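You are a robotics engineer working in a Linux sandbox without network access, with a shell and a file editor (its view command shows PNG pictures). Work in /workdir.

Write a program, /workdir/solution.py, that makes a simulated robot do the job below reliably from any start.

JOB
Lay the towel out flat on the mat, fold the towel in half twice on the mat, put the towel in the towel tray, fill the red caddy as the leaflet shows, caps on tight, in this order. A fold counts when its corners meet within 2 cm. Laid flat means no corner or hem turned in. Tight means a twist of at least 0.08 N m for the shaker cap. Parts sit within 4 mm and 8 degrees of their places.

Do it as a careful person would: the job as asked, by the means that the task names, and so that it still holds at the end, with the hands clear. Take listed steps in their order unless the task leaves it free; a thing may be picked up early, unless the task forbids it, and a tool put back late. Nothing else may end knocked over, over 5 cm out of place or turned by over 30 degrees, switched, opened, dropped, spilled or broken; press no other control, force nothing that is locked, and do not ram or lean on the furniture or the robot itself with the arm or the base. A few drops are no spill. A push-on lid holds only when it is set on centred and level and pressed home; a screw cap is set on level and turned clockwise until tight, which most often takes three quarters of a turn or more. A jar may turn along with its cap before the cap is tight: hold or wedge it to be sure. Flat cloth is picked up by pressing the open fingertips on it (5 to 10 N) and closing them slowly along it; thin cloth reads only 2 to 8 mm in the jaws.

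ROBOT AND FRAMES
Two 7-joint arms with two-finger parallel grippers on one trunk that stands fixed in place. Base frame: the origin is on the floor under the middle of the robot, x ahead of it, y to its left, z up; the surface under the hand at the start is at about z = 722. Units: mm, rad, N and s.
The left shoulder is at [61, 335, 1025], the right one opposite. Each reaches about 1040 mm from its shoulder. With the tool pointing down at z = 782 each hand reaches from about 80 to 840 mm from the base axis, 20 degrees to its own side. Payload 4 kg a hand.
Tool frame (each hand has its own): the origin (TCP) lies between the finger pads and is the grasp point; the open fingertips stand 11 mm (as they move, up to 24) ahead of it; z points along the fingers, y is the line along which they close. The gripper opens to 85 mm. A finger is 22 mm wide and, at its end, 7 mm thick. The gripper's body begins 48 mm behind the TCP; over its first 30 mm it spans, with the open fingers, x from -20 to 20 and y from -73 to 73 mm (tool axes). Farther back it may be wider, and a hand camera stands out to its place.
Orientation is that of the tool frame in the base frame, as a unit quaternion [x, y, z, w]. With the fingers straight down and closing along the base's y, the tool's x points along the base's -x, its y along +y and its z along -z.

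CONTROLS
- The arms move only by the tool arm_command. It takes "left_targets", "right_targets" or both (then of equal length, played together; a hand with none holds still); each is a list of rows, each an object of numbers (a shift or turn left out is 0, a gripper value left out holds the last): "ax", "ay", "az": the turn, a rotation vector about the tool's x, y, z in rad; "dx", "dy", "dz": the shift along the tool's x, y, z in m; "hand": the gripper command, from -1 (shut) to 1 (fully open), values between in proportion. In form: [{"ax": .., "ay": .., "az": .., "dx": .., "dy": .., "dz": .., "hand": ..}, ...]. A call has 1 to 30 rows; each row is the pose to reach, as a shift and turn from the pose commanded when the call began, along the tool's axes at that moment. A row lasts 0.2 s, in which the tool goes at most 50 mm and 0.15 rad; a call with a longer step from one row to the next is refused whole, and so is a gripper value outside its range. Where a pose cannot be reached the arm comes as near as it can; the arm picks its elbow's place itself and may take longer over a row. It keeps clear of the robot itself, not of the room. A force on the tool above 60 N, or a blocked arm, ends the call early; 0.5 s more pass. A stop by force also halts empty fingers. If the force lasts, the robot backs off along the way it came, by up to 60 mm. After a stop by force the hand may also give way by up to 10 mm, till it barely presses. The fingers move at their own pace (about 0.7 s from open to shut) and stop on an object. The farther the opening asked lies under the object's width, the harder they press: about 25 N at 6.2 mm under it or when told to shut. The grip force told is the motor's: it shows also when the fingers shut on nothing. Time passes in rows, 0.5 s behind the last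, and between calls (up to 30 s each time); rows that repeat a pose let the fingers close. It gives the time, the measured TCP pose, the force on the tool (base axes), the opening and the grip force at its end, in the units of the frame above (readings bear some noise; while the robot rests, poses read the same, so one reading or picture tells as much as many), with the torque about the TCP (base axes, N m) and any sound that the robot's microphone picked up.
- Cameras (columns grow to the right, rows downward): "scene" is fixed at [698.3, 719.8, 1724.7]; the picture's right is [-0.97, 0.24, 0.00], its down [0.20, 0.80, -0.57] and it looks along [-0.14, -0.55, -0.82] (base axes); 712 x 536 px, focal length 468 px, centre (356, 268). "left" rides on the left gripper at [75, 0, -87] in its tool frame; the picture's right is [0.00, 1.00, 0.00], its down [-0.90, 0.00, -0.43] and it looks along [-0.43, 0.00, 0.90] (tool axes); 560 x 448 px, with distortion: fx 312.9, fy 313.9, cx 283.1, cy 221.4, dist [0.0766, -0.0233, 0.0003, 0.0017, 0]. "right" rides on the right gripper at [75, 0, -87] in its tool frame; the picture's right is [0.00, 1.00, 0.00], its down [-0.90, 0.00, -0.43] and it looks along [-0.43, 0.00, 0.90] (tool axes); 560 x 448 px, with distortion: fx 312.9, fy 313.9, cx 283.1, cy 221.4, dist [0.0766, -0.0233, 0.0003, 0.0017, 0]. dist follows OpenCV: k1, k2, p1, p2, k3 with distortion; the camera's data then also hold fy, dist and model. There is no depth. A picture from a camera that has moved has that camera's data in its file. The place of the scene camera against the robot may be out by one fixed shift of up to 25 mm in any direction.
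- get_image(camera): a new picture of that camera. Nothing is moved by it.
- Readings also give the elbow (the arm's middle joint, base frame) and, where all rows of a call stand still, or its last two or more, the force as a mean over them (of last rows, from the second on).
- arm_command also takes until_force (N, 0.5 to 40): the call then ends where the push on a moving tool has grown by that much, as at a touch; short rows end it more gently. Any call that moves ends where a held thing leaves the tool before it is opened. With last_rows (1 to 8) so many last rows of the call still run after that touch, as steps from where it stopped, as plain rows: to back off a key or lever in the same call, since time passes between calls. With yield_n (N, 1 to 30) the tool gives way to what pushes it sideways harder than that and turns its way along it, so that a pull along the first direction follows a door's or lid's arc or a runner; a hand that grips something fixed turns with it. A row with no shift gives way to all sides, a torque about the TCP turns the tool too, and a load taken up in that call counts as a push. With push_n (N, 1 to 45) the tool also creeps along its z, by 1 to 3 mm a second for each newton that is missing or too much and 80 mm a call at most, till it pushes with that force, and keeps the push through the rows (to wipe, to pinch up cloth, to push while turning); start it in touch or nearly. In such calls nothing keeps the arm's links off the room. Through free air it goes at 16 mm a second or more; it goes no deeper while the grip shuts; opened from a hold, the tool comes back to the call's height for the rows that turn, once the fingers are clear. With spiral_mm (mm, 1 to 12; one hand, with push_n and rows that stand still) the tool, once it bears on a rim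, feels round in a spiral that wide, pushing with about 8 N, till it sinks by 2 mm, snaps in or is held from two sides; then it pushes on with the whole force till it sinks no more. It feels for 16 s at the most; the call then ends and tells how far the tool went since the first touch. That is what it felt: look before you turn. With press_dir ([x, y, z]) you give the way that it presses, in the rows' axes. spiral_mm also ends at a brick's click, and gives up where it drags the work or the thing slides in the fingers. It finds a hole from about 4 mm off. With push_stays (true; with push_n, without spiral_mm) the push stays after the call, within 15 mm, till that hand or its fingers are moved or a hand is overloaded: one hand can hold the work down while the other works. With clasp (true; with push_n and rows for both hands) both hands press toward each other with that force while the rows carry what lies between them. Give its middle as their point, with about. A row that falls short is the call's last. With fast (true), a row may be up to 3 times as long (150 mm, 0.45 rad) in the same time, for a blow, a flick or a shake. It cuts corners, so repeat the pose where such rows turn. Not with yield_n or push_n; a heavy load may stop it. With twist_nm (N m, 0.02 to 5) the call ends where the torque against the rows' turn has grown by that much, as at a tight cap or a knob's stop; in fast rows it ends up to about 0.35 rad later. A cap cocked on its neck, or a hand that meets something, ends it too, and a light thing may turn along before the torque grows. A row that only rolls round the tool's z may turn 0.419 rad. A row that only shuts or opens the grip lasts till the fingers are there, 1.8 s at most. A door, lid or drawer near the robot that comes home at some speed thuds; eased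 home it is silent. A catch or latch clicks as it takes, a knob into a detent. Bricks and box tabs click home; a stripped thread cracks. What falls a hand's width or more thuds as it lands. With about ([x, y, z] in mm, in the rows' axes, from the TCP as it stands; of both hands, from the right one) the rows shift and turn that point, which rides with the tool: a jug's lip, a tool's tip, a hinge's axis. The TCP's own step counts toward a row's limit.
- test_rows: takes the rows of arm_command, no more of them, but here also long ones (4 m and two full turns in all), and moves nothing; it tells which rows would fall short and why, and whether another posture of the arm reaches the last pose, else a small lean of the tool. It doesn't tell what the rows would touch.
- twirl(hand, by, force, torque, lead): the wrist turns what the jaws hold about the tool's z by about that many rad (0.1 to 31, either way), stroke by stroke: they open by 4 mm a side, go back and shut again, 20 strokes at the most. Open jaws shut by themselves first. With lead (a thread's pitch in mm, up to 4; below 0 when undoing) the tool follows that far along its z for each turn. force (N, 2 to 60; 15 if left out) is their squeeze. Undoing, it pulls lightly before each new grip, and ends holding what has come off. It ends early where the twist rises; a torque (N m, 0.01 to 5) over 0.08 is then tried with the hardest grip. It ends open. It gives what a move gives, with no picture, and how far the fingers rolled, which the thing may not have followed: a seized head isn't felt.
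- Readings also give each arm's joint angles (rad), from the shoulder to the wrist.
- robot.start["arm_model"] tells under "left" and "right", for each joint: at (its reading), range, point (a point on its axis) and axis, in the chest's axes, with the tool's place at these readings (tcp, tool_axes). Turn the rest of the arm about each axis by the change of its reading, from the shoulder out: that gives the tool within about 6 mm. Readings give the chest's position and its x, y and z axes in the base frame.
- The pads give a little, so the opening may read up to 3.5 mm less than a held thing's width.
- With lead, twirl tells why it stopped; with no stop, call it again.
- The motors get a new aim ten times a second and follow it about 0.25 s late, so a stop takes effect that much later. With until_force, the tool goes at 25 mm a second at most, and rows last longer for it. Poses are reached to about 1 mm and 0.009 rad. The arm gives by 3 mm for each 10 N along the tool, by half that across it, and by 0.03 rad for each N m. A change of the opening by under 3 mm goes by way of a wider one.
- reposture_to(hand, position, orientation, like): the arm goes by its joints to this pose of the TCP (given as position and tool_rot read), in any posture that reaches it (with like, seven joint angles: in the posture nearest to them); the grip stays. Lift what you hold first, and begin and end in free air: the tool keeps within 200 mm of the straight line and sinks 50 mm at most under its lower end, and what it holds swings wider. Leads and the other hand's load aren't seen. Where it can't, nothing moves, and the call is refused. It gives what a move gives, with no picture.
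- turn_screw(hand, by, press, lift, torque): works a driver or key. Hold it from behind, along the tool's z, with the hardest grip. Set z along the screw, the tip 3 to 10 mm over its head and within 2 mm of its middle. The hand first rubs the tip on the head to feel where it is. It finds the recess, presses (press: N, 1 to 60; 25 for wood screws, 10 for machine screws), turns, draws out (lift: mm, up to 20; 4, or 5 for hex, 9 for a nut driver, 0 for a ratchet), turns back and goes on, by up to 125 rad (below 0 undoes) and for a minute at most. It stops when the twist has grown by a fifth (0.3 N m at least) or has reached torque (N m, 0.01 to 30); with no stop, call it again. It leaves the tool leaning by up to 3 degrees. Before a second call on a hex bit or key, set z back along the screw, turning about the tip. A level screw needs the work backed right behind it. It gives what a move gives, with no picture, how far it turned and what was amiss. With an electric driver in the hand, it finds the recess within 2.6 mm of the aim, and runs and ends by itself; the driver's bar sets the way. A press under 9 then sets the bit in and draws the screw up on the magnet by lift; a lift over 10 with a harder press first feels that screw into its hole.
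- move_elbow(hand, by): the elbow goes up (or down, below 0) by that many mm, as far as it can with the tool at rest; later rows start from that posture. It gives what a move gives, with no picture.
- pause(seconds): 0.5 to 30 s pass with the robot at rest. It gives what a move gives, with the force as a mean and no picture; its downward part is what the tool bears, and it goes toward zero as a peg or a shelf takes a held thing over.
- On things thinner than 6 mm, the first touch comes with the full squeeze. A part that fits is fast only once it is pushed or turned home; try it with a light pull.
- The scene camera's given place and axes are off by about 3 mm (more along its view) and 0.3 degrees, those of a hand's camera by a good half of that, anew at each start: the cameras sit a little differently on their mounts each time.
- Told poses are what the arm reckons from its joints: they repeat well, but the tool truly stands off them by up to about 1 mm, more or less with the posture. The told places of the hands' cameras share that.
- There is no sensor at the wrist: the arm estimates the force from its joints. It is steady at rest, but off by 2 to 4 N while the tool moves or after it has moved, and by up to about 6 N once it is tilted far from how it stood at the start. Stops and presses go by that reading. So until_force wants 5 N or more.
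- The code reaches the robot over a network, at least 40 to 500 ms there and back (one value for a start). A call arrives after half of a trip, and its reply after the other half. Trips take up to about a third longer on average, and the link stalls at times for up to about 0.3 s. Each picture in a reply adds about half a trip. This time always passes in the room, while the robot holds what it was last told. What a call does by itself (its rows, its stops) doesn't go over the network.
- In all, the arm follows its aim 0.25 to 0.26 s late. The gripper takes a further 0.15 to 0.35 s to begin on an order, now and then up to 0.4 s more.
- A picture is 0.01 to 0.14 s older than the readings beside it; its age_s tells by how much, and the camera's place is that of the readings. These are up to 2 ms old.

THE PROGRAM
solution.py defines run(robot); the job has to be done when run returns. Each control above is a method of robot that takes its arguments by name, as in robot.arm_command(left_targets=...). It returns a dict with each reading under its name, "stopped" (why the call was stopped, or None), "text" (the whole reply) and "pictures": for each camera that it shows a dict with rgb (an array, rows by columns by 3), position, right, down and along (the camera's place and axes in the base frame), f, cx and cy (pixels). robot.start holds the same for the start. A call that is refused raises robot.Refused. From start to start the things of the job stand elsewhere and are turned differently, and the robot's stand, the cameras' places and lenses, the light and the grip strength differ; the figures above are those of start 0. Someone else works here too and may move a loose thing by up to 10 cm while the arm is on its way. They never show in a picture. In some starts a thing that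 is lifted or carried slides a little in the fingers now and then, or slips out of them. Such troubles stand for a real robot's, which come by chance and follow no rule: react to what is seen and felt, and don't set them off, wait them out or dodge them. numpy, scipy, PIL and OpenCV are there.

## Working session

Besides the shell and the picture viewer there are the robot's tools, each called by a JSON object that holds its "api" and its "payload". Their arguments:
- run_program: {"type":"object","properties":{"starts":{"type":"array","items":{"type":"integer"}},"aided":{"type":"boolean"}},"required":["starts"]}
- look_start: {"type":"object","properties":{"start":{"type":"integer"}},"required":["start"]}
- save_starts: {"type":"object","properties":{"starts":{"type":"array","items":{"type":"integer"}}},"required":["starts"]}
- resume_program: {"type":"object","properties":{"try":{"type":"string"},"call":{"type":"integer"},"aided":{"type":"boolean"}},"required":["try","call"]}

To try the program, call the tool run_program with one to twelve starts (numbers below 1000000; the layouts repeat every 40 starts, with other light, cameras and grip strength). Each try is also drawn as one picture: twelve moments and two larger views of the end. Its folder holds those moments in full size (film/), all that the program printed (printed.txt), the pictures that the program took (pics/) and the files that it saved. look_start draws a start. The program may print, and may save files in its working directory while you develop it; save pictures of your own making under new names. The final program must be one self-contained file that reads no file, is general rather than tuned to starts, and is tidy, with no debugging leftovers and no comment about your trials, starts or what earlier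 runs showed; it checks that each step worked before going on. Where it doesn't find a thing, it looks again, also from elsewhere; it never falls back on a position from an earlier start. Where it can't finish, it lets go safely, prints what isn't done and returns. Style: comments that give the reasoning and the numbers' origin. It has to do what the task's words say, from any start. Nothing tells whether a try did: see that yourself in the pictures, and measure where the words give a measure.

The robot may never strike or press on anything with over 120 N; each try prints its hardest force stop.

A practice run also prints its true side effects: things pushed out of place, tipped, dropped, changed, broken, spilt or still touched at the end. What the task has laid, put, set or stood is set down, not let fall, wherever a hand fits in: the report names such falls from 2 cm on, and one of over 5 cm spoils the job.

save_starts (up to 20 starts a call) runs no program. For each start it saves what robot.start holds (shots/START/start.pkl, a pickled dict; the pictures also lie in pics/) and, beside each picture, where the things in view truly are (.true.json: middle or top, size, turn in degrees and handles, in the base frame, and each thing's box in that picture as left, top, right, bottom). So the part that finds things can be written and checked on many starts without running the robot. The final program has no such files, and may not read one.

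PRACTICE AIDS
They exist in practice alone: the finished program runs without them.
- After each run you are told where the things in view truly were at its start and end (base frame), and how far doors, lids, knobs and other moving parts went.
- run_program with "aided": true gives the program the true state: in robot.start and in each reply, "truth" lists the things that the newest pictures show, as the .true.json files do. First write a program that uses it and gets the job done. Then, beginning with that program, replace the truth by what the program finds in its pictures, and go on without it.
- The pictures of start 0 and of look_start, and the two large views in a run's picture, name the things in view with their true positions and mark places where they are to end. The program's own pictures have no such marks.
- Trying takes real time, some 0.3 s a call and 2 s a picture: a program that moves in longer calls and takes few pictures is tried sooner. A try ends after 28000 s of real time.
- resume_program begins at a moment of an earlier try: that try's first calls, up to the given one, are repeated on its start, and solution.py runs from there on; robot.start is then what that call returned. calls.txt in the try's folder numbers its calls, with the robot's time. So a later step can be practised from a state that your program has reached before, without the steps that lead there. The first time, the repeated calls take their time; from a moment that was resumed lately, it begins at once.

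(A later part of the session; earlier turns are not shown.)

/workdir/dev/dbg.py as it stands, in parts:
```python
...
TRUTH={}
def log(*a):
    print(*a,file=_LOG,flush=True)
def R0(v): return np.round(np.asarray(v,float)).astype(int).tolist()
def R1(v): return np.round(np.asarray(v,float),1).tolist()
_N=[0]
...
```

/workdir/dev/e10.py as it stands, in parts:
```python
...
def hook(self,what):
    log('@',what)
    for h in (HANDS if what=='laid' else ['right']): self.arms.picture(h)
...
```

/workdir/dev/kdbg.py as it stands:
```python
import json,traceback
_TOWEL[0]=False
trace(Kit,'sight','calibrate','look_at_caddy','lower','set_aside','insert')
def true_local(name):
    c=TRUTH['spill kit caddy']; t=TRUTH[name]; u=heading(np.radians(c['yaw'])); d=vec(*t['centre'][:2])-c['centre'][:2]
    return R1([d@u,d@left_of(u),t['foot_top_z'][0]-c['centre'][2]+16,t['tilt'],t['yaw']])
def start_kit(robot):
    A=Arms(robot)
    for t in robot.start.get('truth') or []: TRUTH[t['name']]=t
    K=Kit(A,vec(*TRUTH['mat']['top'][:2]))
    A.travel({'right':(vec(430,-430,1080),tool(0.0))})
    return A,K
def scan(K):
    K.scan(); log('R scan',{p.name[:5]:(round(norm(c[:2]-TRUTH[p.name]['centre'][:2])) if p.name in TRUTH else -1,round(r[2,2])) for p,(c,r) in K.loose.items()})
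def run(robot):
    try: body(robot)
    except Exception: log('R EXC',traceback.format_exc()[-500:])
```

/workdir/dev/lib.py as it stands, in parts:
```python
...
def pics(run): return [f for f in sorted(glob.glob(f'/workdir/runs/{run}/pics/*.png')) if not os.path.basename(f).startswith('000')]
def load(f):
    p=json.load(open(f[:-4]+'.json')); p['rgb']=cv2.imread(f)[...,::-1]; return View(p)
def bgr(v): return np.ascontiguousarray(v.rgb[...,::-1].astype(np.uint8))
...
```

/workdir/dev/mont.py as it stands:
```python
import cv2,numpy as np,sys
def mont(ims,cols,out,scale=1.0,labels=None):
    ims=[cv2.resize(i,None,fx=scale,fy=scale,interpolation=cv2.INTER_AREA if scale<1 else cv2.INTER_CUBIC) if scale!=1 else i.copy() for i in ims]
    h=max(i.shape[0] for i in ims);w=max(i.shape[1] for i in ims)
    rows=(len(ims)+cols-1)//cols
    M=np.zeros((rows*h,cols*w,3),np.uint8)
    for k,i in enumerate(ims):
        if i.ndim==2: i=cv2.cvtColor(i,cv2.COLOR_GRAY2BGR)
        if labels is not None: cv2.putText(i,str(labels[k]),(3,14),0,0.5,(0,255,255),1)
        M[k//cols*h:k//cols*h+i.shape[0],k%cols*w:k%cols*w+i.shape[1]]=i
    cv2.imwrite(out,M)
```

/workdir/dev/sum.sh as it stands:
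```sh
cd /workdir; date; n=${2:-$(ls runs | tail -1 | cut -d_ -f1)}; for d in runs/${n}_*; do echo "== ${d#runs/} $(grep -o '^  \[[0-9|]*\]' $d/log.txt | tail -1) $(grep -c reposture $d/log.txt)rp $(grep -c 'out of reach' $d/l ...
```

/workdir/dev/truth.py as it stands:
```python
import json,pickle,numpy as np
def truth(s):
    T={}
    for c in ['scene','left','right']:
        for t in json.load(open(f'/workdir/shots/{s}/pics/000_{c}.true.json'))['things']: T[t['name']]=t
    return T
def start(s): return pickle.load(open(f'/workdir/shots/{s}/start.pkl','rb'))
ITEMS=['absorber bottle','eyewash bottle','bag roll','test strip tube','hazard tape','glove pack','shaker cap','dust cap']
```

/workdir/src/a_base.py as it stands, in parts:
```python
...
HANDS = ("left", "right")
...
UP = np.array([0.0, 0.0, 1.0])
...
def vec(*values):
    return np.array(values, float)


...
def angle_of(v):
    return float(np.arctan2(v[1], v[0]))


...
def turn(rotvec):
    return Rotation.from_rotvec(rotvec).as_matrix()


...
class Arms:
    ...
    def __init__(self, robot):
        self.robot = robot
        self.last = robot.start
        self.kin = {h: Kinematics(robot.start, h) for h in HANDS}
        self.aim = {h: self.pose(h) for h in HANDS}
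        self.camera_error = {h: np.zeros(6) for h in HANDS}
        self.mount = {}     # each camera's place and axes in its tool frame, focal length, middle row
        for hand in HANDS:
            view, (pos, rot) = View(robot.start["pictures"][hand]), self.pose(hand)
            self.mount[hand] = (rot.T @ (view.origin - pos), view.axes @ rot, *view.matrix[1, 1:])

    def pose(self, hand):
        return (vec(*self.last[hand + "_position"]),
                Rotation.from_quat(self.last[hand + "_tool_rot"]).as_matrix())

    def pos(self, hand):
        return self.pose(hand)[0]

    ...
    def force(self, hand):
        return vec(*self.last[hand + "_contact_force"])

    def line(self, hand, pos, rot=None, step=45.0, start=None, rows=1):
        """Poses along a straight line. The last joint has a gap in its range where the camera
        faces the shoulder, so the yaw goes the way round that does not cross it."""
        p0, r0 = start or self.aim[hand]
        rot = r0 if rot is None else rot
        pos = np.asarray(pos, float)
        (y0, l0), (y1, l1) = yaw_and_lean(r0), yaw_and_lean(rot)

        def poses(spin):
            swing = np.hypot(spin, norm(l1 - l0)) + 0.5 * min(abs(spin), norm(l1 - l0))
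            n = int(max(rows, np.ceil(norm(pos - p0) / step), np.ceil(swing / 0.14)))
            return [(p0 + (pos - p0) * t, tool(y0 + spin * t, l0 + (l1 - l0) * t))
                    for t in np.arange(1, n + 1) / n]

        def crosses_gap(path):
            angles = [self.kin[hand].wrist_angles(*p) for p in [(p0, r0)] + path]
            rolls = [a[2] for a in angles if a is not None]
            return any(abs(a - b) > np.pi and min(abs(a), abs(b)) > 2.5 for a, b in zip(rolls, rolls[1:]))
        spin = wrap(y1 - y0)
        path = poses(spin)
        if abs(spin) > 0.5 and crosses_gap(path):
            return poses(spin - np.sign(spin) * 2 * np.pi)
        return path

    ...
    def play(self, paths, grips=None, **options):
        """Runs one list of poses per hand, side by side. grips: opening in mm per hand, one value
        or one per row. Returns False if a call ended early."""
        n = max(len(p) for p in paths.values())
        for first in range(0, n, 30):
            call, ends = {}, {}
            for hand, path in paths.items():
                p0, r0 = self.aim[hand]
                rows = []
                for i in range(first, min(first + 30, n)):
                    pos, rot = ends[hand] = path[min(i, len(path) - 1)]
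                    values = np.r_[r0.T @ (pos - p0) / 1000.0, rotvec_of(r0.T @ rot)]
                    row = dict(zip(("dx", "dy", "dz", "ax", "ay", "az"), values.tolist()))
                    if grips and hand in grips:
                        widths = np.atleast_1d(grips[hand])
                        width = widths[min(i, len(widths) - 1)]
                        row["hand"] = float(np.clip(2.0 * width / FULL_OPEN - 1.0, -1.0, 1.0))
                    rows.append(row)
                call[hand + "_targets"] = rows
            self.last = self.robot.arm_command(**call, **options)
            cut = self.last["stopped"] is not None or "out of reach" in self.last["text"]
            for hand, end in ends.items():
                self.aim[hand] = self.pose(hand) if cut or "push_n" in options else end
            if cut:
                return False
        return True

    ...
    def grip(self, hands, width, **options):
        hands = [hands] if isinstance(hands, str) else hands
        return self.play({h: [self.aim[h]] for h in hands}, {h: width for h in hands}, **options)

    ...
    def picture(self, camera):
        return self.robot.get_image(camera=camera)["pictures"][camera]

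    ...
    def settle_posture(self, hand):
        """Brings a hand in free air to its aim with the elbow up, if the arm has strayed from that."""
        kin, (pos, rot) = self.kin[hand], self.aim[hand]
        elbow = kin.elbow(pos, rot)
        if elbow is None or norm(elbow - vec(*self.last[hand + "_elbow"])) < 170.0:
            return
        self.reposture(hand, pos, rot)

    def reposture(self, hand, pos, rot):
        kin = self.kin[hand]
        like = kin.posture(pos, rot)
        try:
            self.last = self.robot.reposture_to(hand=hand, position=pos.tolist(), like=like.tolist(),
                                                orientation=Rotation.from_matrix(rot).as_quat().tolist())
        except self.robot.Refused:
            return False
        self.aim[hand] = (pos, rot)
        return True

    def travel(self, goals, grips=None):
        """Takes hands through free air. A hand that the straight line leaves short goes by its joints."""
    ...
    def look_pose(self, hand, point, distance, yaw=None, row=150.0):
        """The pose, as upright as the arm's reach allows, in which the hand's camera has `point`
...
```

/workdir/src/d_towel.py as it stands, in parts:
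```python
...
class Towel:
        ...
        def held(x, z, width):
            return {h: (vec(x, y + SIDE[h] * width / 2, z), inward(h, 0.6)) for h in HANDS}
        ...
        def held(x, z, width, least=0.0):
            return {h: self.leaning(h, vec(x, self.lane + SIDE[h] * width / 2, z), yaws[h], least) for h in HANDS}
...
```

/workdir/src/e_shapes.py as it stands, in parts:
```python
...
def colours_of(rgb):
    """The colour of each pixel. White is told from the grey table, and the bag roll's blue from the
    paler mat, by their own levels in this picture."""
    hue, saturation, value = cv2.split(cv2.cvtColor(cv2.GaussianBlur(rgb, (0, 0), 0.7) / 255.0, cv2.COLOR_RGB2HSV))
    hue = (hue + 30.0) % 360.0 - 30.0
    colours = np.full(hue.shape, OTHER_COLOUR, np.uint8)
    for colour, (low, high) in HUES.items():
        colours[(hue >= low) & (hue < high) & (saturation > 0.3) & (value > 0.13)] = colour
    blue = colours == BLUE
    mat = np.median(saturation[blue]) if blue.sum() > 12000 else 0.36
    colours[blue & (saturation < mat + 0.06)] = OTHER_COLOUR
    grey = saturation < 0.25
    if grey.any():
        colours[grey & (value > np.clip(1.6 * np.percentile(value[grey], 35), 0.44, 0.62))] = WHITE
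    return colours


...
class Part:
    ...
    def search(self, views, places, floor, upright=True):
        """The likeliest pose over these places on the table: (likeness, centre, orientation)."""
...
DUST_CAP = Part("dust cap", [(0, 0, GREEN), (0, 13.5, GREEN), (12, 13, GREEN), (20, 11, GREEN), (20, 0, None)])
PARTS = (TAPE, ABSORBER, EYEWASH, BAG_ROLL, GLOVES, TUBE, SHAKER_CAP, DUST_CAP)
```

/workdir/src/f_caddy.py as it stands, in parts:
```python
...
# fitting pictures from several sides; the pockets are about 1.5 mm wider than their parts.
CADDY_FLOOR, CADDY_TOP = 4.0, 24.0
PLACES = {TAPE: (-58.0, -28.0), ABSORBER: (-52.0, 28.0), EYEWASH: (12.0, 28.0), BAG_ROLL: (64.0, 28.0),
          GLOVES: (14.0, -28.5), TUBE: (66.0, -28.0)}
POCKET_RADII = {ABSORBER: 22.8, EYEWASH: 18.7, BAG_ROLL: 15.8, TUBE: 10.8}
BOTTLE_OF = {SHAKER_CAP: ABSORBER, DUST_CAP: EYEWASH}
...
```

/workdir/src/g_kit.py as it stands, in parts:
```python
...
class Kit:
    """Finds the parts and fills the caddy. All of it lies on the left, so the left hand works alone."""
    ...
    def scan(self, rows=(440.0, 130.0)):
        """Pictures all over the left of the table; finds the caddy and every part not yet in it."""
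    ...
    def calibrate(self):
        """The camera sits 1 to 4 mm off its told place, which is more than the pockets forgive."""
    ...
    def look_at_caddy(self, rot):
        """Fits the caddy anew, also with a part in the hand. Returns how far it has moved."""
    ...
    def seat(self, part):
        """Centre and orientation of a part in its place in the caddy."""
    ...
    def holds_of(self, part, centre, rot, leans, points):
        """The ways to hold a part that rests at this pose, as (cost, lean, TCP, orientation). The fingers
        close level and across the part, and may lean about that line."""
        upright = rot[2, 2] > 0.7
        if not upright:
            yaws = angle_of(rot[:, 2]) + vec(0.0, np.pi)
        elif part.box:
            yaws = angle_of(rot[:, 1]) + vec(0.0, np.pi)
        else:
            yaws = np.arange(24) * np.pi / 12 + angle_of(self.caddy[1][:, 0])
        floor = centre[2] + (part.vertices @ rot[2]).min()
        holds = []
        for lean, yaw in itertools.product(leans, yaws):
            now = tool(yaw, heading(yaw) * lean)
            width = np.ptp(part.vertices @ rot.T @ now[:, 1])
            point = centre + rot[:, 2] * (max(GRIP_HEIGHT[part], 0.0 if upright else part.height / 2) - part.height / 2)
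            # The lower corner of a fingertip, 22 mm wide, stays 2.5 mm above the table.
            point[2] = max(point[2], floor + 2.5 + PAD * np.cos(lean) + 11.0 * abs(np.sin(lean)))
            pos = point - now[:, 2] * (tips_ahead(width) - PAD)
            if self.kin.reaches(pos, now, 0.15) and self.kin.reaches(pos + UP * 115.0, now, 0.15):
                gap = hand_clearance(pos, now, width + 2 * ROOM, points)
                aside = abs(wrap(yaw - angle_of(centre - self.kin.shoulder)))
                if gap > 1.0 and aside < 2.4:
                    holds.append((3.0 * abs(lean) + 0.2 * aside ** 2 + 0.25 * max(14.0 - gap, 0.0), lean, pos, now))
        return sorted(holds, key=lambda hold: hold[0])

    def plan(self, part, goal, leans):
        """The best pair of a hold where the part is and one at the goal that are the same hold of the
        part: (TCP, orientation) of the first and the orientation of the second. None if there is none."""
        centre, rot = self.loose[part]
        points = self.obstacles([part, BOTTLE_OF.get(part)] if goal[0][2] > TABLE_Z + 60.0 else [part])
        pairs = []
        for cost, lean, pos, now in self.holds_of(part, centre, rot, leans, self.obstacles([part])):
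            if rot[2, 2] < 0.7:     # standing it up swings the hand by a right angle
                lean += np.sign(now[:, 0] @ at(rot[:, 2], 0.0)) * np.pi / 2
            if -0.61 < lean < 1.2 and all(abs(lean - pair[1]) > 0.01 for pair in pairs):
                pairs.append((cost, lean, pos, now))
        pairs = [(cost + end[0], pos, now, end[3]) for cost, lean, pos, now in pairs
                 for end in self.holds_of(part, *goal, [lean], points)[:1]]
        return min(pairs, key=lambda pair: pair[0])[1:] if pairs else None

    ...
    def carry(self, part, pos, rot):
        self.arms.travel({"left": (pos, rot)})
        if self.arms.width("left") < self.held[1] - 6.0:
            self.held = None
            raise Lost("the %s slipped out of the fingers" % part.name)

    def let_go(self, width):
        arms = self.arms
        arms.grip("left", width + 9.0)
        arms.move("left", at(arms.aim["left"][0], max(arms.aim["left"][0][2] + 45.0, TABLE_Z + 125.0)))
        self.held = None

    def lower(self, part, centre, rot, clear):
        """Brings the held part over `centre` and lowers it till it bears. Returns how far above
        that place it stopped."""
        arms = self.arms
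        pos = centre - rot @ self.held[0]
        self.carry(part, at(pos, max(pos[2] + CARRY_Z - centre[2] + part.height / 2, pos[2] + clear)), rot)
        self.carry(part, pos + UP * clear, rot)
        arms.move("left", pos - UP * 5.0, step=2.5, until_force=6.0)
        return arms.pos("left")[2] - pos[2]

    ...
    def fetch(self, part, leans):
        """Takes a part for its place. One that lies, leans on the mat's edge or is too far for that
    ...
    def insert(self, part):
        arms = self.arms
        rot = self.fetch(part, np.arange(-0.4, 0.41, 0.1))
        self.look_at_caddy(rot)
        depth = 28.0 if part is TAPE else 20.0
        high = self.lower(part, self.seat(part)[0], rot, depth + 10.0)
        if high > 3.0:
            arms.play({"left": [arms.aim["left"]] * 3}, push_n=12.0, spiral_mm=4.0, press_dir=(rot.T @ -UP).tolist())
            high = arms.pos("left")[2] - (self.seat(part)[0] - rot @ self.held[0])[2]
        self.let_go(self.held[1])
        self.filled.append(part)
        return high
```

```bash
cd /workdir && bash dev/sum.sh '^R|set_aside [a-z]|spiral|Error|line'
```

```text
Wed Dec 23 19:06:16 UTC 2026
== 020_start40   [246|240] 0rp 0oor
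R scan {'shake': (3,1),'dust ': (3,1),'glove': (3,1),'hazar': (2,1),'absor': (3,1),'bag r': (1,1),'test ': (3,1),'eyewa': (3,1)}
R cal True [-0.4,0.3,1.4,1.9,-0.7,-0.4]
  [54|52] n18 l [422,444,742]>[422,444,747] w53.2 F[-1,1,2] {'until_force': 6.0} ["stopped in row 18 (left hand): the force on the tool changed by as 
R in hazard 0.0 [-59.1,-28.1,5.0,0.0,21.0]
R lost the absorber bottle has moved
R scan {'shake': (1,1),'dust ': (3,1),'glove': (4,1),'absor': (2,1),'bag r': (2,1),'test ': (1,1),'eyewa': (2,1)}
> set_aside absorber bottle -55.0
  [96|90] n8 l [575,111,769]>[577,112,774] w44.1 F[-1,1,1] {'until_force': 6.0} ["stopped in row 8 (left hand): the force on the tool changed by as mu
  [118|107] n14 l [476,436,771]>[476,436,776] w44.1 F[1,0,2] {'until_force': 6.0} ["stopped in row 14 (left hand): the force on the tool changed by as
R in absorb 0.4 [-53.0,27.2,5.0,0.0,56.0]
  [143|132] n14 l [474,371,772]>[476,371,777] w35.3 F[1,-1,1] {'until_force': 6.0} ["stopped in row 14 (left hand): the force on the tool changed by a
R in eyewas 0.2 [11.0,28.4,5.0,0.0,-179.0]
  [164|151] n14 l [471,320,782]>[470,320,806] w29.6 F[0,0,0] {'until_force': 6.0} ["stopped in row 7 (left hand): the force on the tool changed by as 
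  [176|164] n3 l [470,320,806]>[464,325,786] w29.6 F[-1,-4,8] {'push_n': 12.0,'spiral_mm': 4.0,'press_dir': [1.1102230246251565e-16,3.0405015326168
R in bag ro -0.3 [62.3,26.4,5.0,0.0,142.0]
> set_aside glove pack -55.0
  [196|183] n8 l [609,215,768]>[610,217,774] w24.3 F[0,0,1] {'until_force': 6.0} ["stopped in row 7 (left hand): the force on the tool changed by as m
  [218|205] n14 l [412,379,776]>[412,380,796] w24.3 F[0,1,2] {'until_force': 6.0} ["stopped in row 8 (left hand): the force on the tool changed by as 
  [221|209] n3 l [412,380,796]>[413,379,781] w24.3 F[0,0,2] {'push_n': 12.0,'spiral_mm': 4.0,'press_dir': [1.1102230246251564e-16,1.874808411611652
R in glove  -0.2 [13.0,-28.2,5.0,0.0,-93.0]
  [242|235] n14 l [409,327,779]>[410,328,783] w21.3 F[1,0,1] {'until_force': 6.0} ["stopped in row 14 (left hand): the force on the tool changed by as
R in test s -0.2 [65.1,-27.5,5.0,0.0,-32.0]
== 020_start41   [149|135] 1rp 0oor
R scan {'glove': (4,1),'shake': (2,1),'hazar': (3,1),'dust ': (3,1),'test ': (3,1),'eyewa': (2,1),'absor': (4,1),'bag r': (5,1)}
R cal True [-1.4,-2.7,-0.8,1.6,-1.0,-1.9]
  [56|51] n18 l [501,364,741]>[502,363,749] w53.4 F[0,0,1] {'until_force': 6.0} ["stopped in row 17 (left hand): the force on the tool changed by as m
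R in hazard 2.1 [-59.0,-29.1,3.0,1.0,135.0]
  [80|72] n14 l [541,326,771]>[541,326,778] w44.1 F[2,-1,0] {'until_force': 6.0} ["stopped in row 14 (left hand): the force on the tool changed by as 
R in absorb 2.4 [-53.6,26.0,4.0,1.0,102.0]
  [102|91] n14 l [506,275,772]>[506,274,780] w35.5 F[3,-2,0] {'until_force': 6.0} ["stopped in row 14 (left hand): the force on the tool changed by as
R in eyewas 2.3 [11.1,26.1,5.0,1.0,31.0]
  [124|110] n14 l [475,232,780]>[475,232,787] w29.6 F[2,-2,0] {'until_force': 6.0} ["stopped in row 14 (left hand): the force on the tool changed by a
R in bag ro 1.7 [62.1,26.4,5.0,1.0,-145.0]
> set_aside glove pack -55.0
R failed the hand can't take the glove pack where it is
  [146|131] n14 l [429,262,780]>[428,263,785] w21.1 F[2,0,0] {'until_force': 6.0} ["stopped in row 14 (left hand): the force on the tool changed by as
R in test s 0.5 [65.3,-28.7,5.0,1.0,-116.0]
== 020_start53   [224|194] 1rp 0oor
R scan {'shake': (3,1),'dust ': (2,1),'glove': (3,1),'absor': (4,1),'hazar': (4,1),'bag r': (3,1),'test ': (3,1),'eyewa': (4,1)}
R cal True [0.8,-0.0,0.2,0.1,-0.8,0.3]
  [71|59] n18 l [277,420,743]>[278,420,749] w52.7 F[1,2,2] {'until_force': 6.0} ["stopped in row 18 (left hand): the force on the tool changed by as m
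R in hazard 0.5 [-59.5,-27.9,5.0,0.0,170.0]
  [102|86] n14 l [333,418,771]>[333,417,776] w43.9 F[2,0,0] {'until_force': 6.0} ["stopped in row 14 (left hand): the force on the tool changed by as 
R in absorb 0.4 [-52.6,27.8,5.0,0.0,155.0]
  [133|112] n14 l [336,352,773]>[336,352,778] w35.3 F[2,1,0] {'until_force': 6.0} ["stopped in row 14 (left hand): the force on the tool changed by as
R in eyewas 0.5 [10.5,27.5,5.0,0.0,96.0]
  [162|138] n14 l [340,303,782]>[340,304,787] w30.1 F[0,1,2] {'until_force': 6.0} ["stopped in row 14 (left hand): the force on the tool changed by as
R in bag ro 0.0 [62.6,28.8,5.0,0.0,144.0]
  [189|162] n14 l [284,348,776]>[284,348,781] w24.8 F[1,1,2] {'until_force': 6.0} ["stopped in row 14 (left hand): the force on the tool changed by as
R in glove  -0.0 [13.6,-27.7,5.0,0.0,-86.0]
  [218|188] n14 l [285,296,779]>[285,296,784] w20.9 F[1,0,1] {'until_force': 6.0} ["stopped in row 14 (left hand): the force on the tool changed by as
R in test s -0.5 [66.7,-26.5,5.0,0.0,-37.0]
== 020_start65   [259|246] 1rp 0oor
R scan {'shake': (1,1),'dust ': (1,1),'glove': (0,1),'hazar': (1,1),'absor': (2,1),'test ': (1,1),'eyewa': (1,1),'bag r': (2,1)}
R cal True [-0.3,0.8,-1.2,-1.0,-0.1,-0.5]
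> set_aside hazard tape -55.0
  [58|52] n8 l [610,215,741]>[610,215,744] w52.4 F[-3,-2,0] {'until_force': 6.0} ["stopped in row 8 (left hand): the force on the tool changed by as m
  [81|74] n18 l [426,226,743]>[427,227,774] w51.6 F[-2,-1,-2] {'until_force': 6.0} ["stopped in row 8 (left hand): the force on the tool changed by as
  [100|97] n3 l [427,227,774]>[424,228,750] w51.6 F[1,-7,8] {'push_n': 12.0,'spiral_mm': 4.0,'press_dir': [1.1102230246251562e-16,1.409493050120748
R in hazard 1.7 [-59.9,-27.6,5.0,1.0,39.0]
R lost the absorber bottle has moved
R scan {'shake': (1,1),'dust ': (1,1),'glove': (1,1),'test ': (0,1),'absor': (0,1),'eyewa': (1,1),'bag r': (1,1)}
  [153|144] n14 l [367,220,766]>[365,221,773] w43.6 F[-1,-1,0] {'until_force': 6.0} ["stopped in row 12 (left hand): the force on the tool changed by 
R in absorb 2.3 [-51.4,28.3,5.0,1.0,84.0]
  [177|164] n14 l [351,283,772]>[350,283,779] w36.0 F[-1,-3,-1] {'until_force': 6.0} ["stopped in row 13 (left hand): the force on the tool changed by
R in eyewas 2.2 [13.6,27.4,4.0,1.0,-91.0]
  [201|187] n14 l [338,332,781]>[338,333,789] w30.0 F[-1,0,0] {'until_force': 6.0} ["stopped in row 13 (left hand): the force on the tool changed by a
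R in bag ro 2.1 [65.2,27.0,3.0,1.0,27.0]
  [224|211] n14 l [406,300,775]>[406,300,797] w24.4 F[-2,-1,-1] {'until_force': 6.0} ["stopped in row 7 (left hand): the force on the tool changed by 
  [230|218] n3 l [406,300,797]>[402,299,782] w24.4 F[-4,-1,0] {'push_n': 12.0,'spiral_mm': 4.0,'press_dir': [0.09983341664682822,1.6523287704803133
R in glove  2.1 [14.1,-28.6,4.0,1.0,106.0]
  [255|242] n14 l [392,349,777]>[391,350,784] w21.1 F[-2,-2,-1] {'until_force': 6.0} ["stopped in row 14 (left hand): the force on the tool changed by
R in test s 1.8 [65.7,-29.0,3.0,1.0,159.0]
== 020_start72   [211|198] 1rp 0oor
R scan {'dust ': (3,1),'glove': (2,1),'shake': (4,1),'test ': (2,1),'hazar': (4,1),'absor': (3,1),'eyewa': (3,1),'bag r': (2,1)}
R cal True [1.1,0.5,-1.8,-0.4,-0.2,-0.4]
> set_aside hazard tape 45.0
  [56|49] n8 l [624,255,740]>[624,255,745] w52.7 F[0,1,1] {'until_force': 6.0} ["stopped in row 8 (left hand): the force on the tool changed by as muc
  [79|71] n18 l [418,645,741]>[417,646,747] w52.4 F[1,1,1] {'until_force': 6.0} ["stopped in row 18 (left hand): the force on the tool changed by as m
R in hazard 1.3 [-59.7,-29.2,5.0,0.0,22.0]
  [104|92] n14 l [474,650,771]>[475,650,777] w44.0 F[0,1,1] {'until_force': 6.0} ["stopped in row 14 (left hand): the force on the tool changed by as 
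R in absorb 1.3 [-52.7,27.6,5.0,0.0,-179.0]
  [127|113] n14 l [487,588,772]>[487,588,778] w36.0 F[1,2,1] {'until_force': 6.0} ["stopped in row 14 (left hand): the force on the tool changed by as
R in eyewas 1.0 [10.4,27.5,5.0,0.0,-135.0]
  [148|135] n14 l [497,538,780]>[497,539,805] w30.1 F[0,1,0] {'until_force': 6.0} ["stopped in row 7 (left hand): the force on the tool changed by as 
  [160|147] n3 l [497,539,805]>[490,532,786] w30.1 F[4,0,10] {'push_n': 12.0,'spiral_mm': 4.0,'press_dir': [1.1102230246251564e-16,1.18109255930400
R in bag ro 0.7 [63.2,28.5,5.0,0.0,-58.0]
  [182|168] n14 l [425,572,770]>[422,573,791] w23.6 F[0,0,0] {'until_force': 6.0} ["stopped in row 5 (left hand): the force on the tool changed by as 
  [187|174] n3 l [422,573,791]>[424,570,776] w23.6 F[1,-1,2] {'push_n': 12.0,'spiral_mm': 4.0,'press_dir': [1.1102230246251565e-16,1.67427998515989
R in glove  1.3 [13.7,-28.5,5.0,0.0,-78.0]
  [207|194] n14 l [436,522,777]>[436,522,782] w20.8 F[0,0,1] {'until_force': 6.0} ["stopped in row 14 (left hand): the force on the tool changed by as
R in test s 0.8 [65.6,-26.6,5.0,0.0,117.0]
== 020_start94   [249|250] 0rp 0oor
R scan {'dust ': (2,1),'shake': (3,1),'hazar': (3,1),'glove': (4,1),'bag r': (2,1),'test ': (3,1),'eyewa': (2,1),'absor': (2,1)}
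R cal True [-3.2,-0.4,-0.4,1.9,-1.4,-1.2]
  [60|55] n18 l [533,366,744]>[534,367,754] w51.2 F[1,1,-1] {'until_force': 6.0} ["stopped in row 17 (left hand): the force on the tool changed by as 
  [77|78] n3 l [534,367,754]>[534,367,753] w51.2 F[8,3,9] {'push_n': 12.0,'spiral_mm': 4.0,'press_dir': [-0.38941834230865024,-2.912182347129533e-1
R in hazard 3.5 [-59.0,-30.2,5.0,0.0,0.0]
  [100|98] n14 l [558,313,767]>[553,312,794] w43.6 F[1,-1,0] {'until_force': 6.0} ["stopped in row 4 (left hand): the force on the tool changed by as 
  [117|120] n3 l [553,312,794]>[554,313,794] w43.6 F[1,-1,8] {'push_n': 12.0,'spiral_mm': 4.0,'press_dir': [1.1102230246251565e-16,1.40322372342978
R in absorb 21.8 [-62.0,30.0,-3.0,60.0,106.0]
  [142|142] n14 l [510,277,770]>[509,277,778] w36.0 F[1,0,1] {'until_force': 6.0} ["stopped in row 12 (left hand): the force on the tool changed by as
R in eyewas 2.3 [12.9,28.8,5.0,0.0,-108.0]
  [165|163] n14 l [467,249,782]>[467,249,791] w29.6 F[0,-1,0] {'until_force': 6.0} ["stopped in row 13 (left hand): the force on the tool changed by a
  [182|184] n3 l [467,249,791]>[467,252,790] w29.2 F[4,-1,5] {'push_n': 12.0,'spiral_mm': 4.0,'press_dir': [1.1102230246251568e-16,1.29754338632033
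R in bag ro 3.4 [65.1,28.5,5.0,0.0,108.0]
> set_aside glove pack 45.0
  [203|204] n8 l [586,494,762]>[584,493,767] w24.4 F[1,0,0] {'until_force': 6.0} ["stopped in row 7 (left hand): the force on the tool changed by as m
  [223|224] n14 l [478,327,776]>[478,327,784] w24.4 F[3,2,2] {'until_force': 6.0} ["stopped in row 13 (left hand): the force on the tool changed by as
R in glove  2.4 [14.8,-28.1,5.0,0.0,35.0]
  [245|246] n14 l [434,298,779]>[434,298,786] w20.8 F[1,2,1] {'until_force': 6.0} ["stopped in row 13 (left hand): the force on the tool changed by as
R in test s 2.1 [66.4,-26.7,5.0,0.0,74.0]
```

```bash
cd /workdir && awk '/> insert bag roll/,/R in bag/' runs/020_start72/log.txt | cut -c1-330 | sed 's/, /,/g; s/stopped in row/S/; s/the force on the tool changed by as much as.*//'; awk '/> insert absorber/,/R in absorb/' runs/020_start94/log.txt | cut -c1-530 | sed 's/, /,/g; s/the force on the tool changed by as much as.*//' | tail -14; grep -h spiral runs/020_start{40,65}/log.txt | sed 's/.*press_dir[^]]*]//' | cut -c1-250
```

```text
> insert bag roll
> sight bag roll [[0.9,0.4,-0.0],[0.4,-0.9,-0.0],[-0.0,0.0,-1.0]] 220.0
  [132|117] n6 l [612,525,888]>[612,526,887] w85.2 F[1,1,0]  
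  pic 25 left
< sight 1.26
  [134|119] n2 l [671,554,845]>[672,555,844] w85.2 F[0,1,0]  
  pic 26 left
  [135|121] n1 l [671,554,842]>[672,555,840] w44.3 F[0,1,1]  
  [138|124] n10 l [671,554,782]>[672,555,781] w44.3 F[1,3,0] {'until_force': 9.0} 
  [139|125] n1 l [671,554,782]>[672,555,781] w30.1 F[0,2,0]  
  [141|127] n3 l [672,555,893]>[672,556,892] w30.1 F[0,1,-1]  
> look_at_caddy [[0.3,0.9,-0.0],[0.9,-0.3,-0.0],[-0.0,-0.0,-1.0]]
  [143|129] n6 l [439,543,946]>[440,544,945] w30.1 F[0,1,-2]  
  pic 27 left
< look_at_caddy 0.22
> lower bag roll [496.9,536.8,759.2] [[0.3,0.9,-0.0],[0.9,-0.3,-0.0],[-0.0,-0.0,-1.0]] 30.0
  [145|132] n2 l [497,538,893]>[497,538,892] w30.1 F[1,0,0]  
  [146|133] n2 l [497,538,815]>[497,539,815] w30.1 F[1,1,-1]  
  [148|135] n14 l [497,538,780]>[497,539,805] w30.1 F[0,1,0] {'until_force': 6.0} ["S 7 (left hand): 
< lower 20.45
  [160|147] n3 l [497,539,805]>[490,532,786] w30.1 F[4,0,10] {'push_n': 12.0,'spiral_mm': 4.0,'press_dir': [1.1102230246251564e-16,1.1810925593040037e-32,1.0]} ['the left tool went since the first touch: [-6.9,-5.6,0.1]']
  [161|149] n1 l [490,532,786]>[490,532,786] w39.1 F[0,2,1]  
  [162|150] n2 l [490,532,845]>[488,532,839] w39.1 F[-1,1,0]  
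< insert 0.75
  pic 28 left
R in bag ro 0.7 [63.2,28.5,5.0,0.0,-58.0]
  [95|93] n6 l [454,312,947]>[450,311,942] w43.6 F[2,1,-2]  
  pic 17 left
< look_at_caddy 13.58
> lower absorber bottle [560.8,313.2,761.8] [[1.0,-0.1,-0.0],[-0.1,-1.0,0.0],[-0.0,-0.0,-1.0]] 30.0
  [97|96] n3 l [558,313,879]>[554,311,874] w43.6 F[1,1,0]  
  [98|97] n2 l [558,313,802]>[554,311,798] w43.6 F[2,1,0]  
  [100|98] n14 l [558,313,767]>[553,312,794] w43.6 F[1,-1,0] {'until_force': 6.0} ["stopped in row 4 (left hand): 
< lower 22.48
  [117|120] n3 l [553,312,794]>[554,313,794] w43.6 F[1,-1,8] {'push_n': 12.0,'spiral_mm': 4.0,'press_dir': [1.1102230246251565e-16,1.4032237234297809e-32,0.9999999999999999]} ['the left tool went since the first touch: [0.8,1.1,-0.5]']
  [119|122] n1 l [554,313,794]>[554,312,794] w52.4 F[2,-1,-1]  
  [120|123] n2 l [554,313,845]>[554,312,840] w52.4 F[1,-1,-1]  
< insert 21.78
  pic 18 left
R in absorb 21.8 [-62.0,30.0,-3.0,60.0,106.0]
} ['the left tool went since the first touch: [-7.1, 5.9, 0.0]']
} ['the left tool went since the first touch: [0.1, -0.7, -13.7]', 'stopped in row 3 (left hand): it sank and bears again, or is held from two sides; the commanded pose is now the measured one']
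} ['the left tool went since the first touch: [-2.1, 1.3, -0.4]']
} ['the left tool went since the first touch: [-4.6, -1.8, -14.6]', 'stopped in row 3 (left hand): it sank and bears again, or is held from two sides; the commanded pose is now the measured one']
```

```bash
cd /workdir && cat >> dev/lib.py <<'E'
def before(run,key,n=1):
    """files of the n pictures taken last before each log line matching key"""
    L=open(f'/workdir/runs/{run}/log.txt').read().split('\n'); fs=pics(run); tot=sum(l.startswith('  pic') for l in L); fs=fs[-tot:]; k=-1; out=[]
    for l in L:
        if l.startswith('  pic'): k+=1
        if re.search(key,l): out+=fs[max(k-n+1,0):k+1]
    return out
def runs(n): return [d.split('/')[-1] for d in sorted(glob.glob(f'/workdir/runs/{n}_*'))]
PAL=np.array([(0,0,0),(255,255,255),(0,0,255),(0,128,255),(0,255,255),(0,200,0),(180,180,0),(255,60,0),(200,0,150)],np.uint8)
E
cat > dev/t3.py <<'E'
from lib import *
ims=[]
for r in ('020_start40','020_start65'):
    for f in before(r,'R lost'): v=load(f); ims+=[bgr(v),PAL[v.colours]]
mont(ims,4,'a.png',0.7)
E
cd dev; python3 t3.py
```

```text
(no output)
```

View /workdir/dev/a.png

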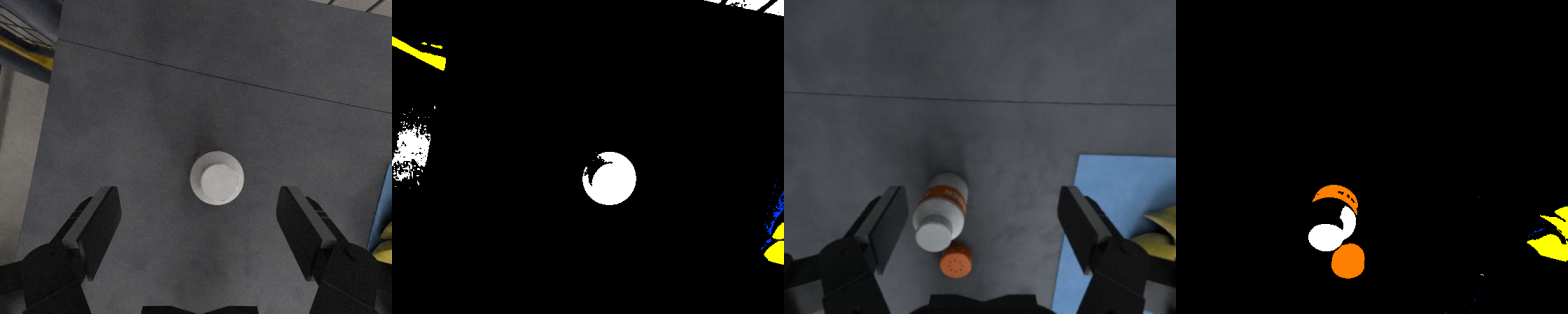

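```bash
cd /workdir && python3 - <<'E'
import re
s=open('src/a_base.py').read()
s=s.replace("        self.aim = {h: self.pose(h) for h in HANDS}\n","")
s=s.replace("start or self.aim[hand]","start or self.pose(hand)")
s=s.replace("""        or one per row. Returns False if a call ended early.\"\"\"""","""        or one per row. Rows count from the measured pose, so that the arm's sag doesn't add up.
        Returns False if a call ended early.\"\"\"""")
s=s.replace("call, ends = {}, {}","call = {}").replace("p0, r0 = self.aim[hand]","p0, r0 = self.pose(hand)").replace("pos, rot = ends[hand] = path","pos, rot = path")
s=s.replace("""            cut = self.last["stopped"] is not None or "out of reach" in self.last["text"]
            for hand, end in ends.items():
                self.aim[hand] = self.pose(hand) if cut or "push_n" in options else end
            if cut:
""","""            if self.last["stopped"] is not None or "out of reach" in self.last["text"]:
""")
s=s.replace("[self.aim[h]]","[self.pose(h)]").replace("self.kin[hand], self.aim[hand]","self.kin[hand], self.pose(hand)").replace("        self.aim[hand] = (pos, rot)\n","")
s=s.replace("in free air to its aim with the elbow up","in free air back to the elbow-up posture")
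assert 'aim[' not in s
open('src/a_base.py','w').write(s)
for f in ('src/d_towel.py','src/g_kit.py','dev/e10.py'):
    s=open(f).read()
    s=re.sub(r'\.aim\[([^\]]+)\]\[0\]',r'.pos(\1)',s); s=re.sub(r'\.aim\[([^\]]+)\]',r'.pose(\1)',s); open(f,'w').write(s)
s=open('src/f_caddy.py').read()
s=s.replace("4.0, 24.0","5.0, 25.0").replace("TAPE: (-58.0, -28.0)","TAPE: (-59.0, -28.3)").replace("GLOVES: (14.0, -28.5)","GLOVES: (14.0, -28.2)")
open('src/f_caddy.py','w').write(s)
s=open('src/e_shapes.py').read()
s=s.replace("1.6 * np.percentile(value[grey], 35), 0.44, 0.62","1.45 * np.percentile(value[grey], 35), 0.4, 0.6")
open('src/e_shapes.py','w').write(s)
s=open('src/g_kit.py').read()
s=s.replace("yaws = angle_of(rot[:, 1]) + vec(0.0, np.pi)","yaws = angle_of(rot[:, 1]) + np.arange(4) * np.pi / 2")
s=s.replace("as (cost, lean, TCP, orientation).","as (cost, lean, width, TCP, orientation).")
s=s.replace("0.25 * max(14.0 - gap, 0.0), lean, pos, now))","0.25 * max(14.0 - gap, 0.0) + 0.1 * width,\n                                  lean, width, pos, now))")
s=s.replace("for cost, lean, pos, now in self.holds_of(","for cost, lean, width, pos, now in self.holds_of(")
s=s.replace("""all(abs(lean - pair[1]) > 0.01 for pair in pairs):
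                pairs.append((cost, lean, pos, now))
        pairs = [(cost + end[0], pos, now, end[3]) for cost, lean, pos, now in pairs
                 for end in self.holds_of(part, *goal, [lean], points)[:1]]""","""all(abs(lean - pair[1]) > 0.01 or abs(width - pair[2]) > 5.0 for pair in pairs):
                pairs.append((cost, lean, width, pos, now))
        pairs = [(cost + end[0], pos, now, end[4]) for cost, lean, width, pos, now in pairs
                 for end in self.holds_of(part, *goal, [lean], points) if abs(end[2] - width) < 5.0]""")
s=s.replace("""        self.carry(part, pos + UP * clear, rot)
""","""        self.carry(part, pos + UP * clear, rot)
        self.hook(part, centre, rot)
""")
s=s.replace("""        if high > 3.0:
            arms.play({"left": [arms.pose("left")] * 3}, push_n=12.0, spiral_mm=4.0, press_dir=(rot.T @ -UP).tolist())
            high =""","""        for search in ({}, {"spiral_mm": 3.0}):
          if high > 5.0:
            arms.play({"left": [arms.pose("left")] * 6}, push_n=10.0, press_dir=(rot.T @ -UP).tolist(), **search)
            high =""")
open('src/g_kit.py','w').write(s)
E
cat >> dev/kdbg.py <<'E'
META=[]
def khook(self,part,centre,rot):
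    A=self.arms; A.picture('left'); p,R=A.pose('left')
    META.append(dict(n=_N[0],part=part.name,pos=p.tolist(),rot=R.tolist(),held=self.held[0].tolist(),goal=centre.tolist(),err=A.camera_error['left'].tolist(),caddy=[self.caddy[0].tolist(),self.caddy[1].tolist()],filled=[q.name for q in self.filled],truth=TRUTH.get(part.name)))
    json.dump(META,open('meta.json','w'))
Kit.hook=khook
def tr(*names):
    return [(n[:5],true_local(n)) for n in names]
def txt(r): return [l for l in r['text'].split('\n') if not re.match(r'(left|right|time|chest)[_ :]',l)]
import re
E
cat > dev/f2.py <<'E'
def attempt(K,f,part):
    for k in range(3):
        try:
            if part not in K.loose: log('R missing',part.name); return
            return f(part)
        except Lost as e: log('R lost',e); scan(K)
        except Failed as e: log('R failed',e); return
def body(robot):
    A,K=start_kit(robot); scan(K); log('R cal',K.calibrate(),R1(A.camera_error['left']))
    variant=int(robot.start['pictures']['scene']['position'][0]*10)%2
    def ins(part):
        h=K.insert(part); A.picture('left'); log('R in',part.name[:6],round(h,1),true_local(part.name))
    for part in PARTS[:6]: attempt(K,ins,part)
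    def state(w,cap):
        A.picture('left'); log('R',w,'z',round(A.pos('left')[2]-z0[0],1),'F',R0(A.force('left')),'Tz',A.last['left_torque'][2],true_local(cap.name),true_local(BOTTLE_OF[cap].name)[3:],txt(A.last))
    z0=[0]
    def cap(part):
        rot=K.fetch(part,[0.0]); K.look_at_caddy(rot); z0[0]=(K.seat(part)[0]-rot@K.held[0])[2]
        K.lower(part,K.seat(part)[0],rot,24.0); state('touch',part)
        if part is DUST_CAP:
            for f in (10,20,30): A.play({'left':[A.pose('left')]*8},push_n=f); state('push%d'%f,part)
        elif variant==0:
            for k in range(3):
                A.last=robot.twirl(hand='left',by=4.0,force=20,torque=0.12,lead=3.0); state('twirl',part)
        else:
            for k in range(5):
                p,R=A.pose('left'); A.play({'left':[(p,R)]*3+[(p,R@turn([0,0,0.2*i])) for i in range(1,9)]},push_n=12,twist_nm=0.15); state('turn',part)
                A.grip('left',45); A.play({'left':A.line('left',A.pos('left'),R)}); A.grip('left',0)
        K.let_go(K.held[1]); K.filled.append(part); state('end',part)
    for part in PARTS[6:]: attempt(K,cap,part)
    A.travel({'left':A.look_pose('left',K.caddy[0],400)}); A.picture('left')
E
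bash dev/mk.sh dev/kdbg.py dev/f2.py
```

```text
built
```

{"api": "run_program", "payload": {"starts": [41,86,74,94], "aided": true}}

```text
start 41: the program ran to its end; ended at 392 s after 205 calls; force stops 0; side effects: none; picture: runs/021_start41/film.png
truly, at the start (base frame, mm): towel middle [773.0, 80.0, 743.0], its own corners [[738.0, 155.0, 725.0], [832.0, 109.0, 728.0], [798.0, 44.0, 767.0], [674.0, -12.0, 723.0]], 27% lying open; mat top [650.0, 5.0, 722.0], turned -90.0 degrees; tray top [560.0, -390.0, 724.0], turned -90.0 degrees; spill kit caddy middle [492.0, 299.0, 738.0], turned -126.0 degrees; absorber bottle middle [862.0, 295.0, 757.0], turned 87.0 degrees; eyewash bottle middle [719.0, 444.0, 757.0], turned -5.0 degrees; bag roll middle [774.0, 395.0, 755.0], turned -167.0 degrees; test strip tube middle [630.0, 402.0, 750.0], turned -101.0 degrees; hazard tape middle [661.0, 311.0, 729.0], turned 166.0 degrees; glove pack middle [814.0, 521.0, 750.0], turned 11.0 degrees; shaker cap middle [546.0, 494.0, 727.0], turned 113.0 degrees; dust cap middle [628.0, 224.0, 732.0], turned 76.0 degrees; towel tray middle [560.0, -390.0, 735.0], turned -90.0 degrees
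truly, at the end (base frame, mm): towel middle [773.0, 80.0, 743.0], its own corners [[738.0, 155.0, 725.0], [832.0, 109.0, 728.0], [798.0, 44.0, 767.0], [674.0, -12.0, 723.0]], 27% lying open; mat top [650.0, 5.0, 722.0], turned -90.0 degrees; tray top [560.0, -390.0, 724.0], turned -90.0 degrees; spill kit caddy middle [491.0, 301.0, 737.0], turned -125.0 degrees; absorber bottle middle [544.0, 327.0, 764.0], turned -26.0 degrees; eyewash bottle middle [615.0, 417.0, 738.0], turned -114.0 degrees; bag roll middle [478.0, 233.0, 762.0], turned 162.0 degrees; test strip tube middle [430.0, 264.0, 757.0], turned 168.0 degrees; hazard tape middle [501.0, 367.0, 735.0], turned 136.0 degrees; glove pack middle [461.0, 306.0, 756.0], turned -124.0 degrees; shaker cap middle [544.0, 327.0, 801.0], turned 148.0 degrees; dust cap middle [511.0, 276.0, 737.0], turned 42.0 degrees; towel tray middle [560.0, -390.0, 735.0], turned -90.0 degrees

start 86: the program ran to its end; ended at 19 s after 13 calls; force stops 0; side effects: none; picture: runs/021_start86/film.png
truly, at the start (base frame, mm): towel middle [781.0, 174.0, 738.0], its own corners [[723.0, 242.0, 723.0], [841.0, 243.0, 726.0], [841.0, 164.0, 750.0], [684.0, 89.0, 723.0]], 28% lying open; mat top [600.0, 5.0, 722.0], turned -90.0 degrees; tray top [510.0, -390.0, 724.0], turned -90.0 degrees; spill kit caddy middle [418.0, 268.0, 738.0], turned 81.0 degrees; absorber bottle middle [660.0, 416.0, 757.0], turned 19.0 degrees; eyewash bottle middle [644.0, 198.0, 759.0], turned 9.0 degrees; bag roll middle [784.0, 383.0, 755.0], turned -175.0 degrees; test strip tube middle [545.0, 391.0, 750.0], turned -157.0 degrees; hazard tape middle [380.0, 467.0, 729.0], turned 16.0 degrees; glove pack middle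 [550.0, 458.0, 750.0], turned 87.0 degrees; shaker cap middle [577.0, 522.0, 727.0], turned -15.0 degrees; dust cap middle [524.0, 267.0, 732.0], turned -72.0 degrees
truly, at the end (base frame, mm): towel middle [781.0, 174.0, 738.0], its own corners [[723.0, 242.0, 723.0], [841.0, 243.0, 726.0], [841.0, 164.0, 750.0], [684.0, 89.0, 723.0]], 28% lying open; mat top [600.0, 5.0, 722.0], turned -90.0 degrees; tray top [510.0, -390.0, 724.0], turned -90.0 degrees; spill kit caddy middle [418.0, 268.0, 738.0], turned 81.0 degrees; absorber bottle middle [660.0, 416.0, 757.0], turned 19.0 degrees; eyewash bottle middle [644.0, 198.0, 759.0], turned 9.0 degrees; bag roll middle [784.0, 383.0, 755.0], turned -175.0 degrees; test strip tube middle [545.0, 391.0, 750.0], turned -157.0 degrees; hazard tape middle [380.0, 467.0, 729.0], turned 16.0 degrees; glove pack middle [550.0, 458.0, 750.0], turned 87.0 degrees; shaker cap middle [577.0, 522.0, 727.0], turned -15.0 degrees; dust cap middle [524.0, 267.0, 732.0], turned -72.0 degrees; towel tray middle [510.0, -390.0, 735.0], turned -90.0 degrees

start 74: the program ran to its end; ended at 360 s after 225 calls; force stops 0; side effects: none; picture: runs/021_start74/film.png
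truly, at the start (base frame, mm): towel middle [653.0, 160.0, 739.0], its own corners [[610.0, 211.0, 723.0], [716.0, 216.0, 724.0], [755.0, 64.0, 730.0], [507.0, 99.0, 723.0]], 34% lying open; mat top [500.0, 5.0, 722.0], turned -90.0 degrees; spill kit caddy middle [303.0, 378.0, 736.0], turned -94.0 degrees; absorber bottle middle [447.0, 138.0, 759.0], turned 98.0 degrees; eyewash bottle middle [361.0, 552.0, 757.0], turned 25.0 degrees; bag roll middle [463.0, 272.0, 756.0], turned 108.0 degrees; test strip tube middle [421.0, 407.0, 750.0], turned -125.0 degrees; hazard tape middle [367.0, 207.0, 731.0], turned -58.0 degrees; glove pack middle [531.0, 308.0, 750.0], turned 32.0 degrees; shaker cap middle [603.0, 367.0, 727.0], turned -33.0 degrees; dust cap middle [691.0, 472.0, 730.0], turned 75.0 degrees; towel tray middle [410.0, -390.0, 735.0], turned -90.0 degrees
truly, at the end (base frame, mm): towel middle [656.0, 159.0, 738.0], its own corners [[617.0, 206.0, 723.0], [716.0, 217.0, 724.0], [755.0, 63.0, 730.0], [507.0, 98.0, 723.0]], 34% lying open; mat top [500.0, 5.0, 722.0], turned -90.0 degrees; tray top [410.0, -390.0, 724.0], turned -90.0 degrees; spill kit caddy middle [304.0, 378.0, 736.0], turned -94.0 degrees; absorber bottle middle [337.0, 428.0, 762.0], turned 121.0 degrees; eyewash bottle middle [331.0, 365.0, 762.0], turned 40.0 degrees; bag roll middle [328.0, 313.0, 760.0], turned 48.0 degrees; test strip tube middle [272.0, 315.0, 755.0], turned -156.0 degrees; hazard tape middle [280.0, 440.0, 734.0], turned -43.0 degrees; glove pack middle [273.0, 366.0, 755.0], turned 85.0 degrees; shaker cap middle [337.0, 428.0, 799.0], turned 14.0 degrees; dust cap middle [331.0, 365.0, 800.0], turned 64.0 degrees; towel tray middle [410.0, -390.0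, 735.0], turned -90.0 degrees; leaflet middle [746.0, -418.0, 804.0], turned -89.0 degrees

start 94: the program ran to its end; ended at 392 s after 270 calls; force stops 0; side effects: none; picture: runs/021_start94/film.png
truly, at the start (base frame, mm): towel middle [747.0, 207.0, 740.0], its own corners [[707.0, 252.0, 723.0], [811.0, 253.0, 731.0], [778.0, 194.0, 752.0], [642.0, 101.0, 723.0]], 27% lying open; mat top [600.0, 105.0, 722.0], turned -90.0 degrees; tray top [510.0, -290.0, 724.0], turned -90.0 degrees; spill kit caddy middle [508.0, 307.0, 738.0], turned -141.0 degrees; absorber bottle middle [627.0, 465.0, 757.0], turned 61.0 degrees; eyewash bottle middle [379.0, 590.0, 757.0], turned -78.0 degrees; bag roll middle [663.0, 271.0, 757.0], turned 88.0 degrees; test strip tube middle [369.0, 405.0, 750.0], turned 119.0 degrees; hazard tape middle [855.0, 511.0, 729.0], turned 47.0 degrees; glove pack middle [807.0, 383.0, 751.0], turned 74.0 degrees; shaker cap middle [686.0, 383.0, 727.0], turned -13.0 degrees; dust cap middle [678.0, 568.0, 730.0], turned 23.0 degrees; towel tray middle [510.0, -290.0, 735.0], turned -90.0 degrees
truly, at the end (base frame, mm): towel middle [747.0, 207.0, 740.0], its own corners [[707.0, 252.0, 723.0], [811.0, 253.0, 731.0], [778.0, 194.0, 752.0], [642.0, 101.0, 723.0]], 27% lying open; mat top [600.0, 105.0, 722.0], turned -90.0 degrees; tray top [510.0, -290.0, 724.0], turned -90.0 degrees; spill kit caddy middle [508.0, 305.0, 738.0], turned -141.0 degrees; absorber bottle middle [566.0, 317.0, 764.0], turned 37.0 degrees; eyewash bottle middle [518.0, 276.0, 764.0], turned -112.0 degrees; bag roll middle [476.0, 243.0, 762.0], turned 104.0 degrees; test strip tube middle [439.0, 285.0, 757.0], turned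 94.0 degrees; hazard tape middle [536.0, 365.0, 736.0], turned 1.0 degrees; glove pack middle [479.0, 317.0, 757.0], turned 39.0 degrees; shaker cap middle [566.0, 317.0, 802.0], turned 123.0 degrees; dust cap middle [518.0, 276.0, 802.0], turned -51.0 degrees; towel tray middle [510.0, -290.0, 735.0], turned -90.0 degrees; lockout padlock middle [440.0, -643.0, 755.0], turned -8.0 degrees; pocket lamp middle [523.0, -658.0, 753.0], turned -90.0 degrees
```

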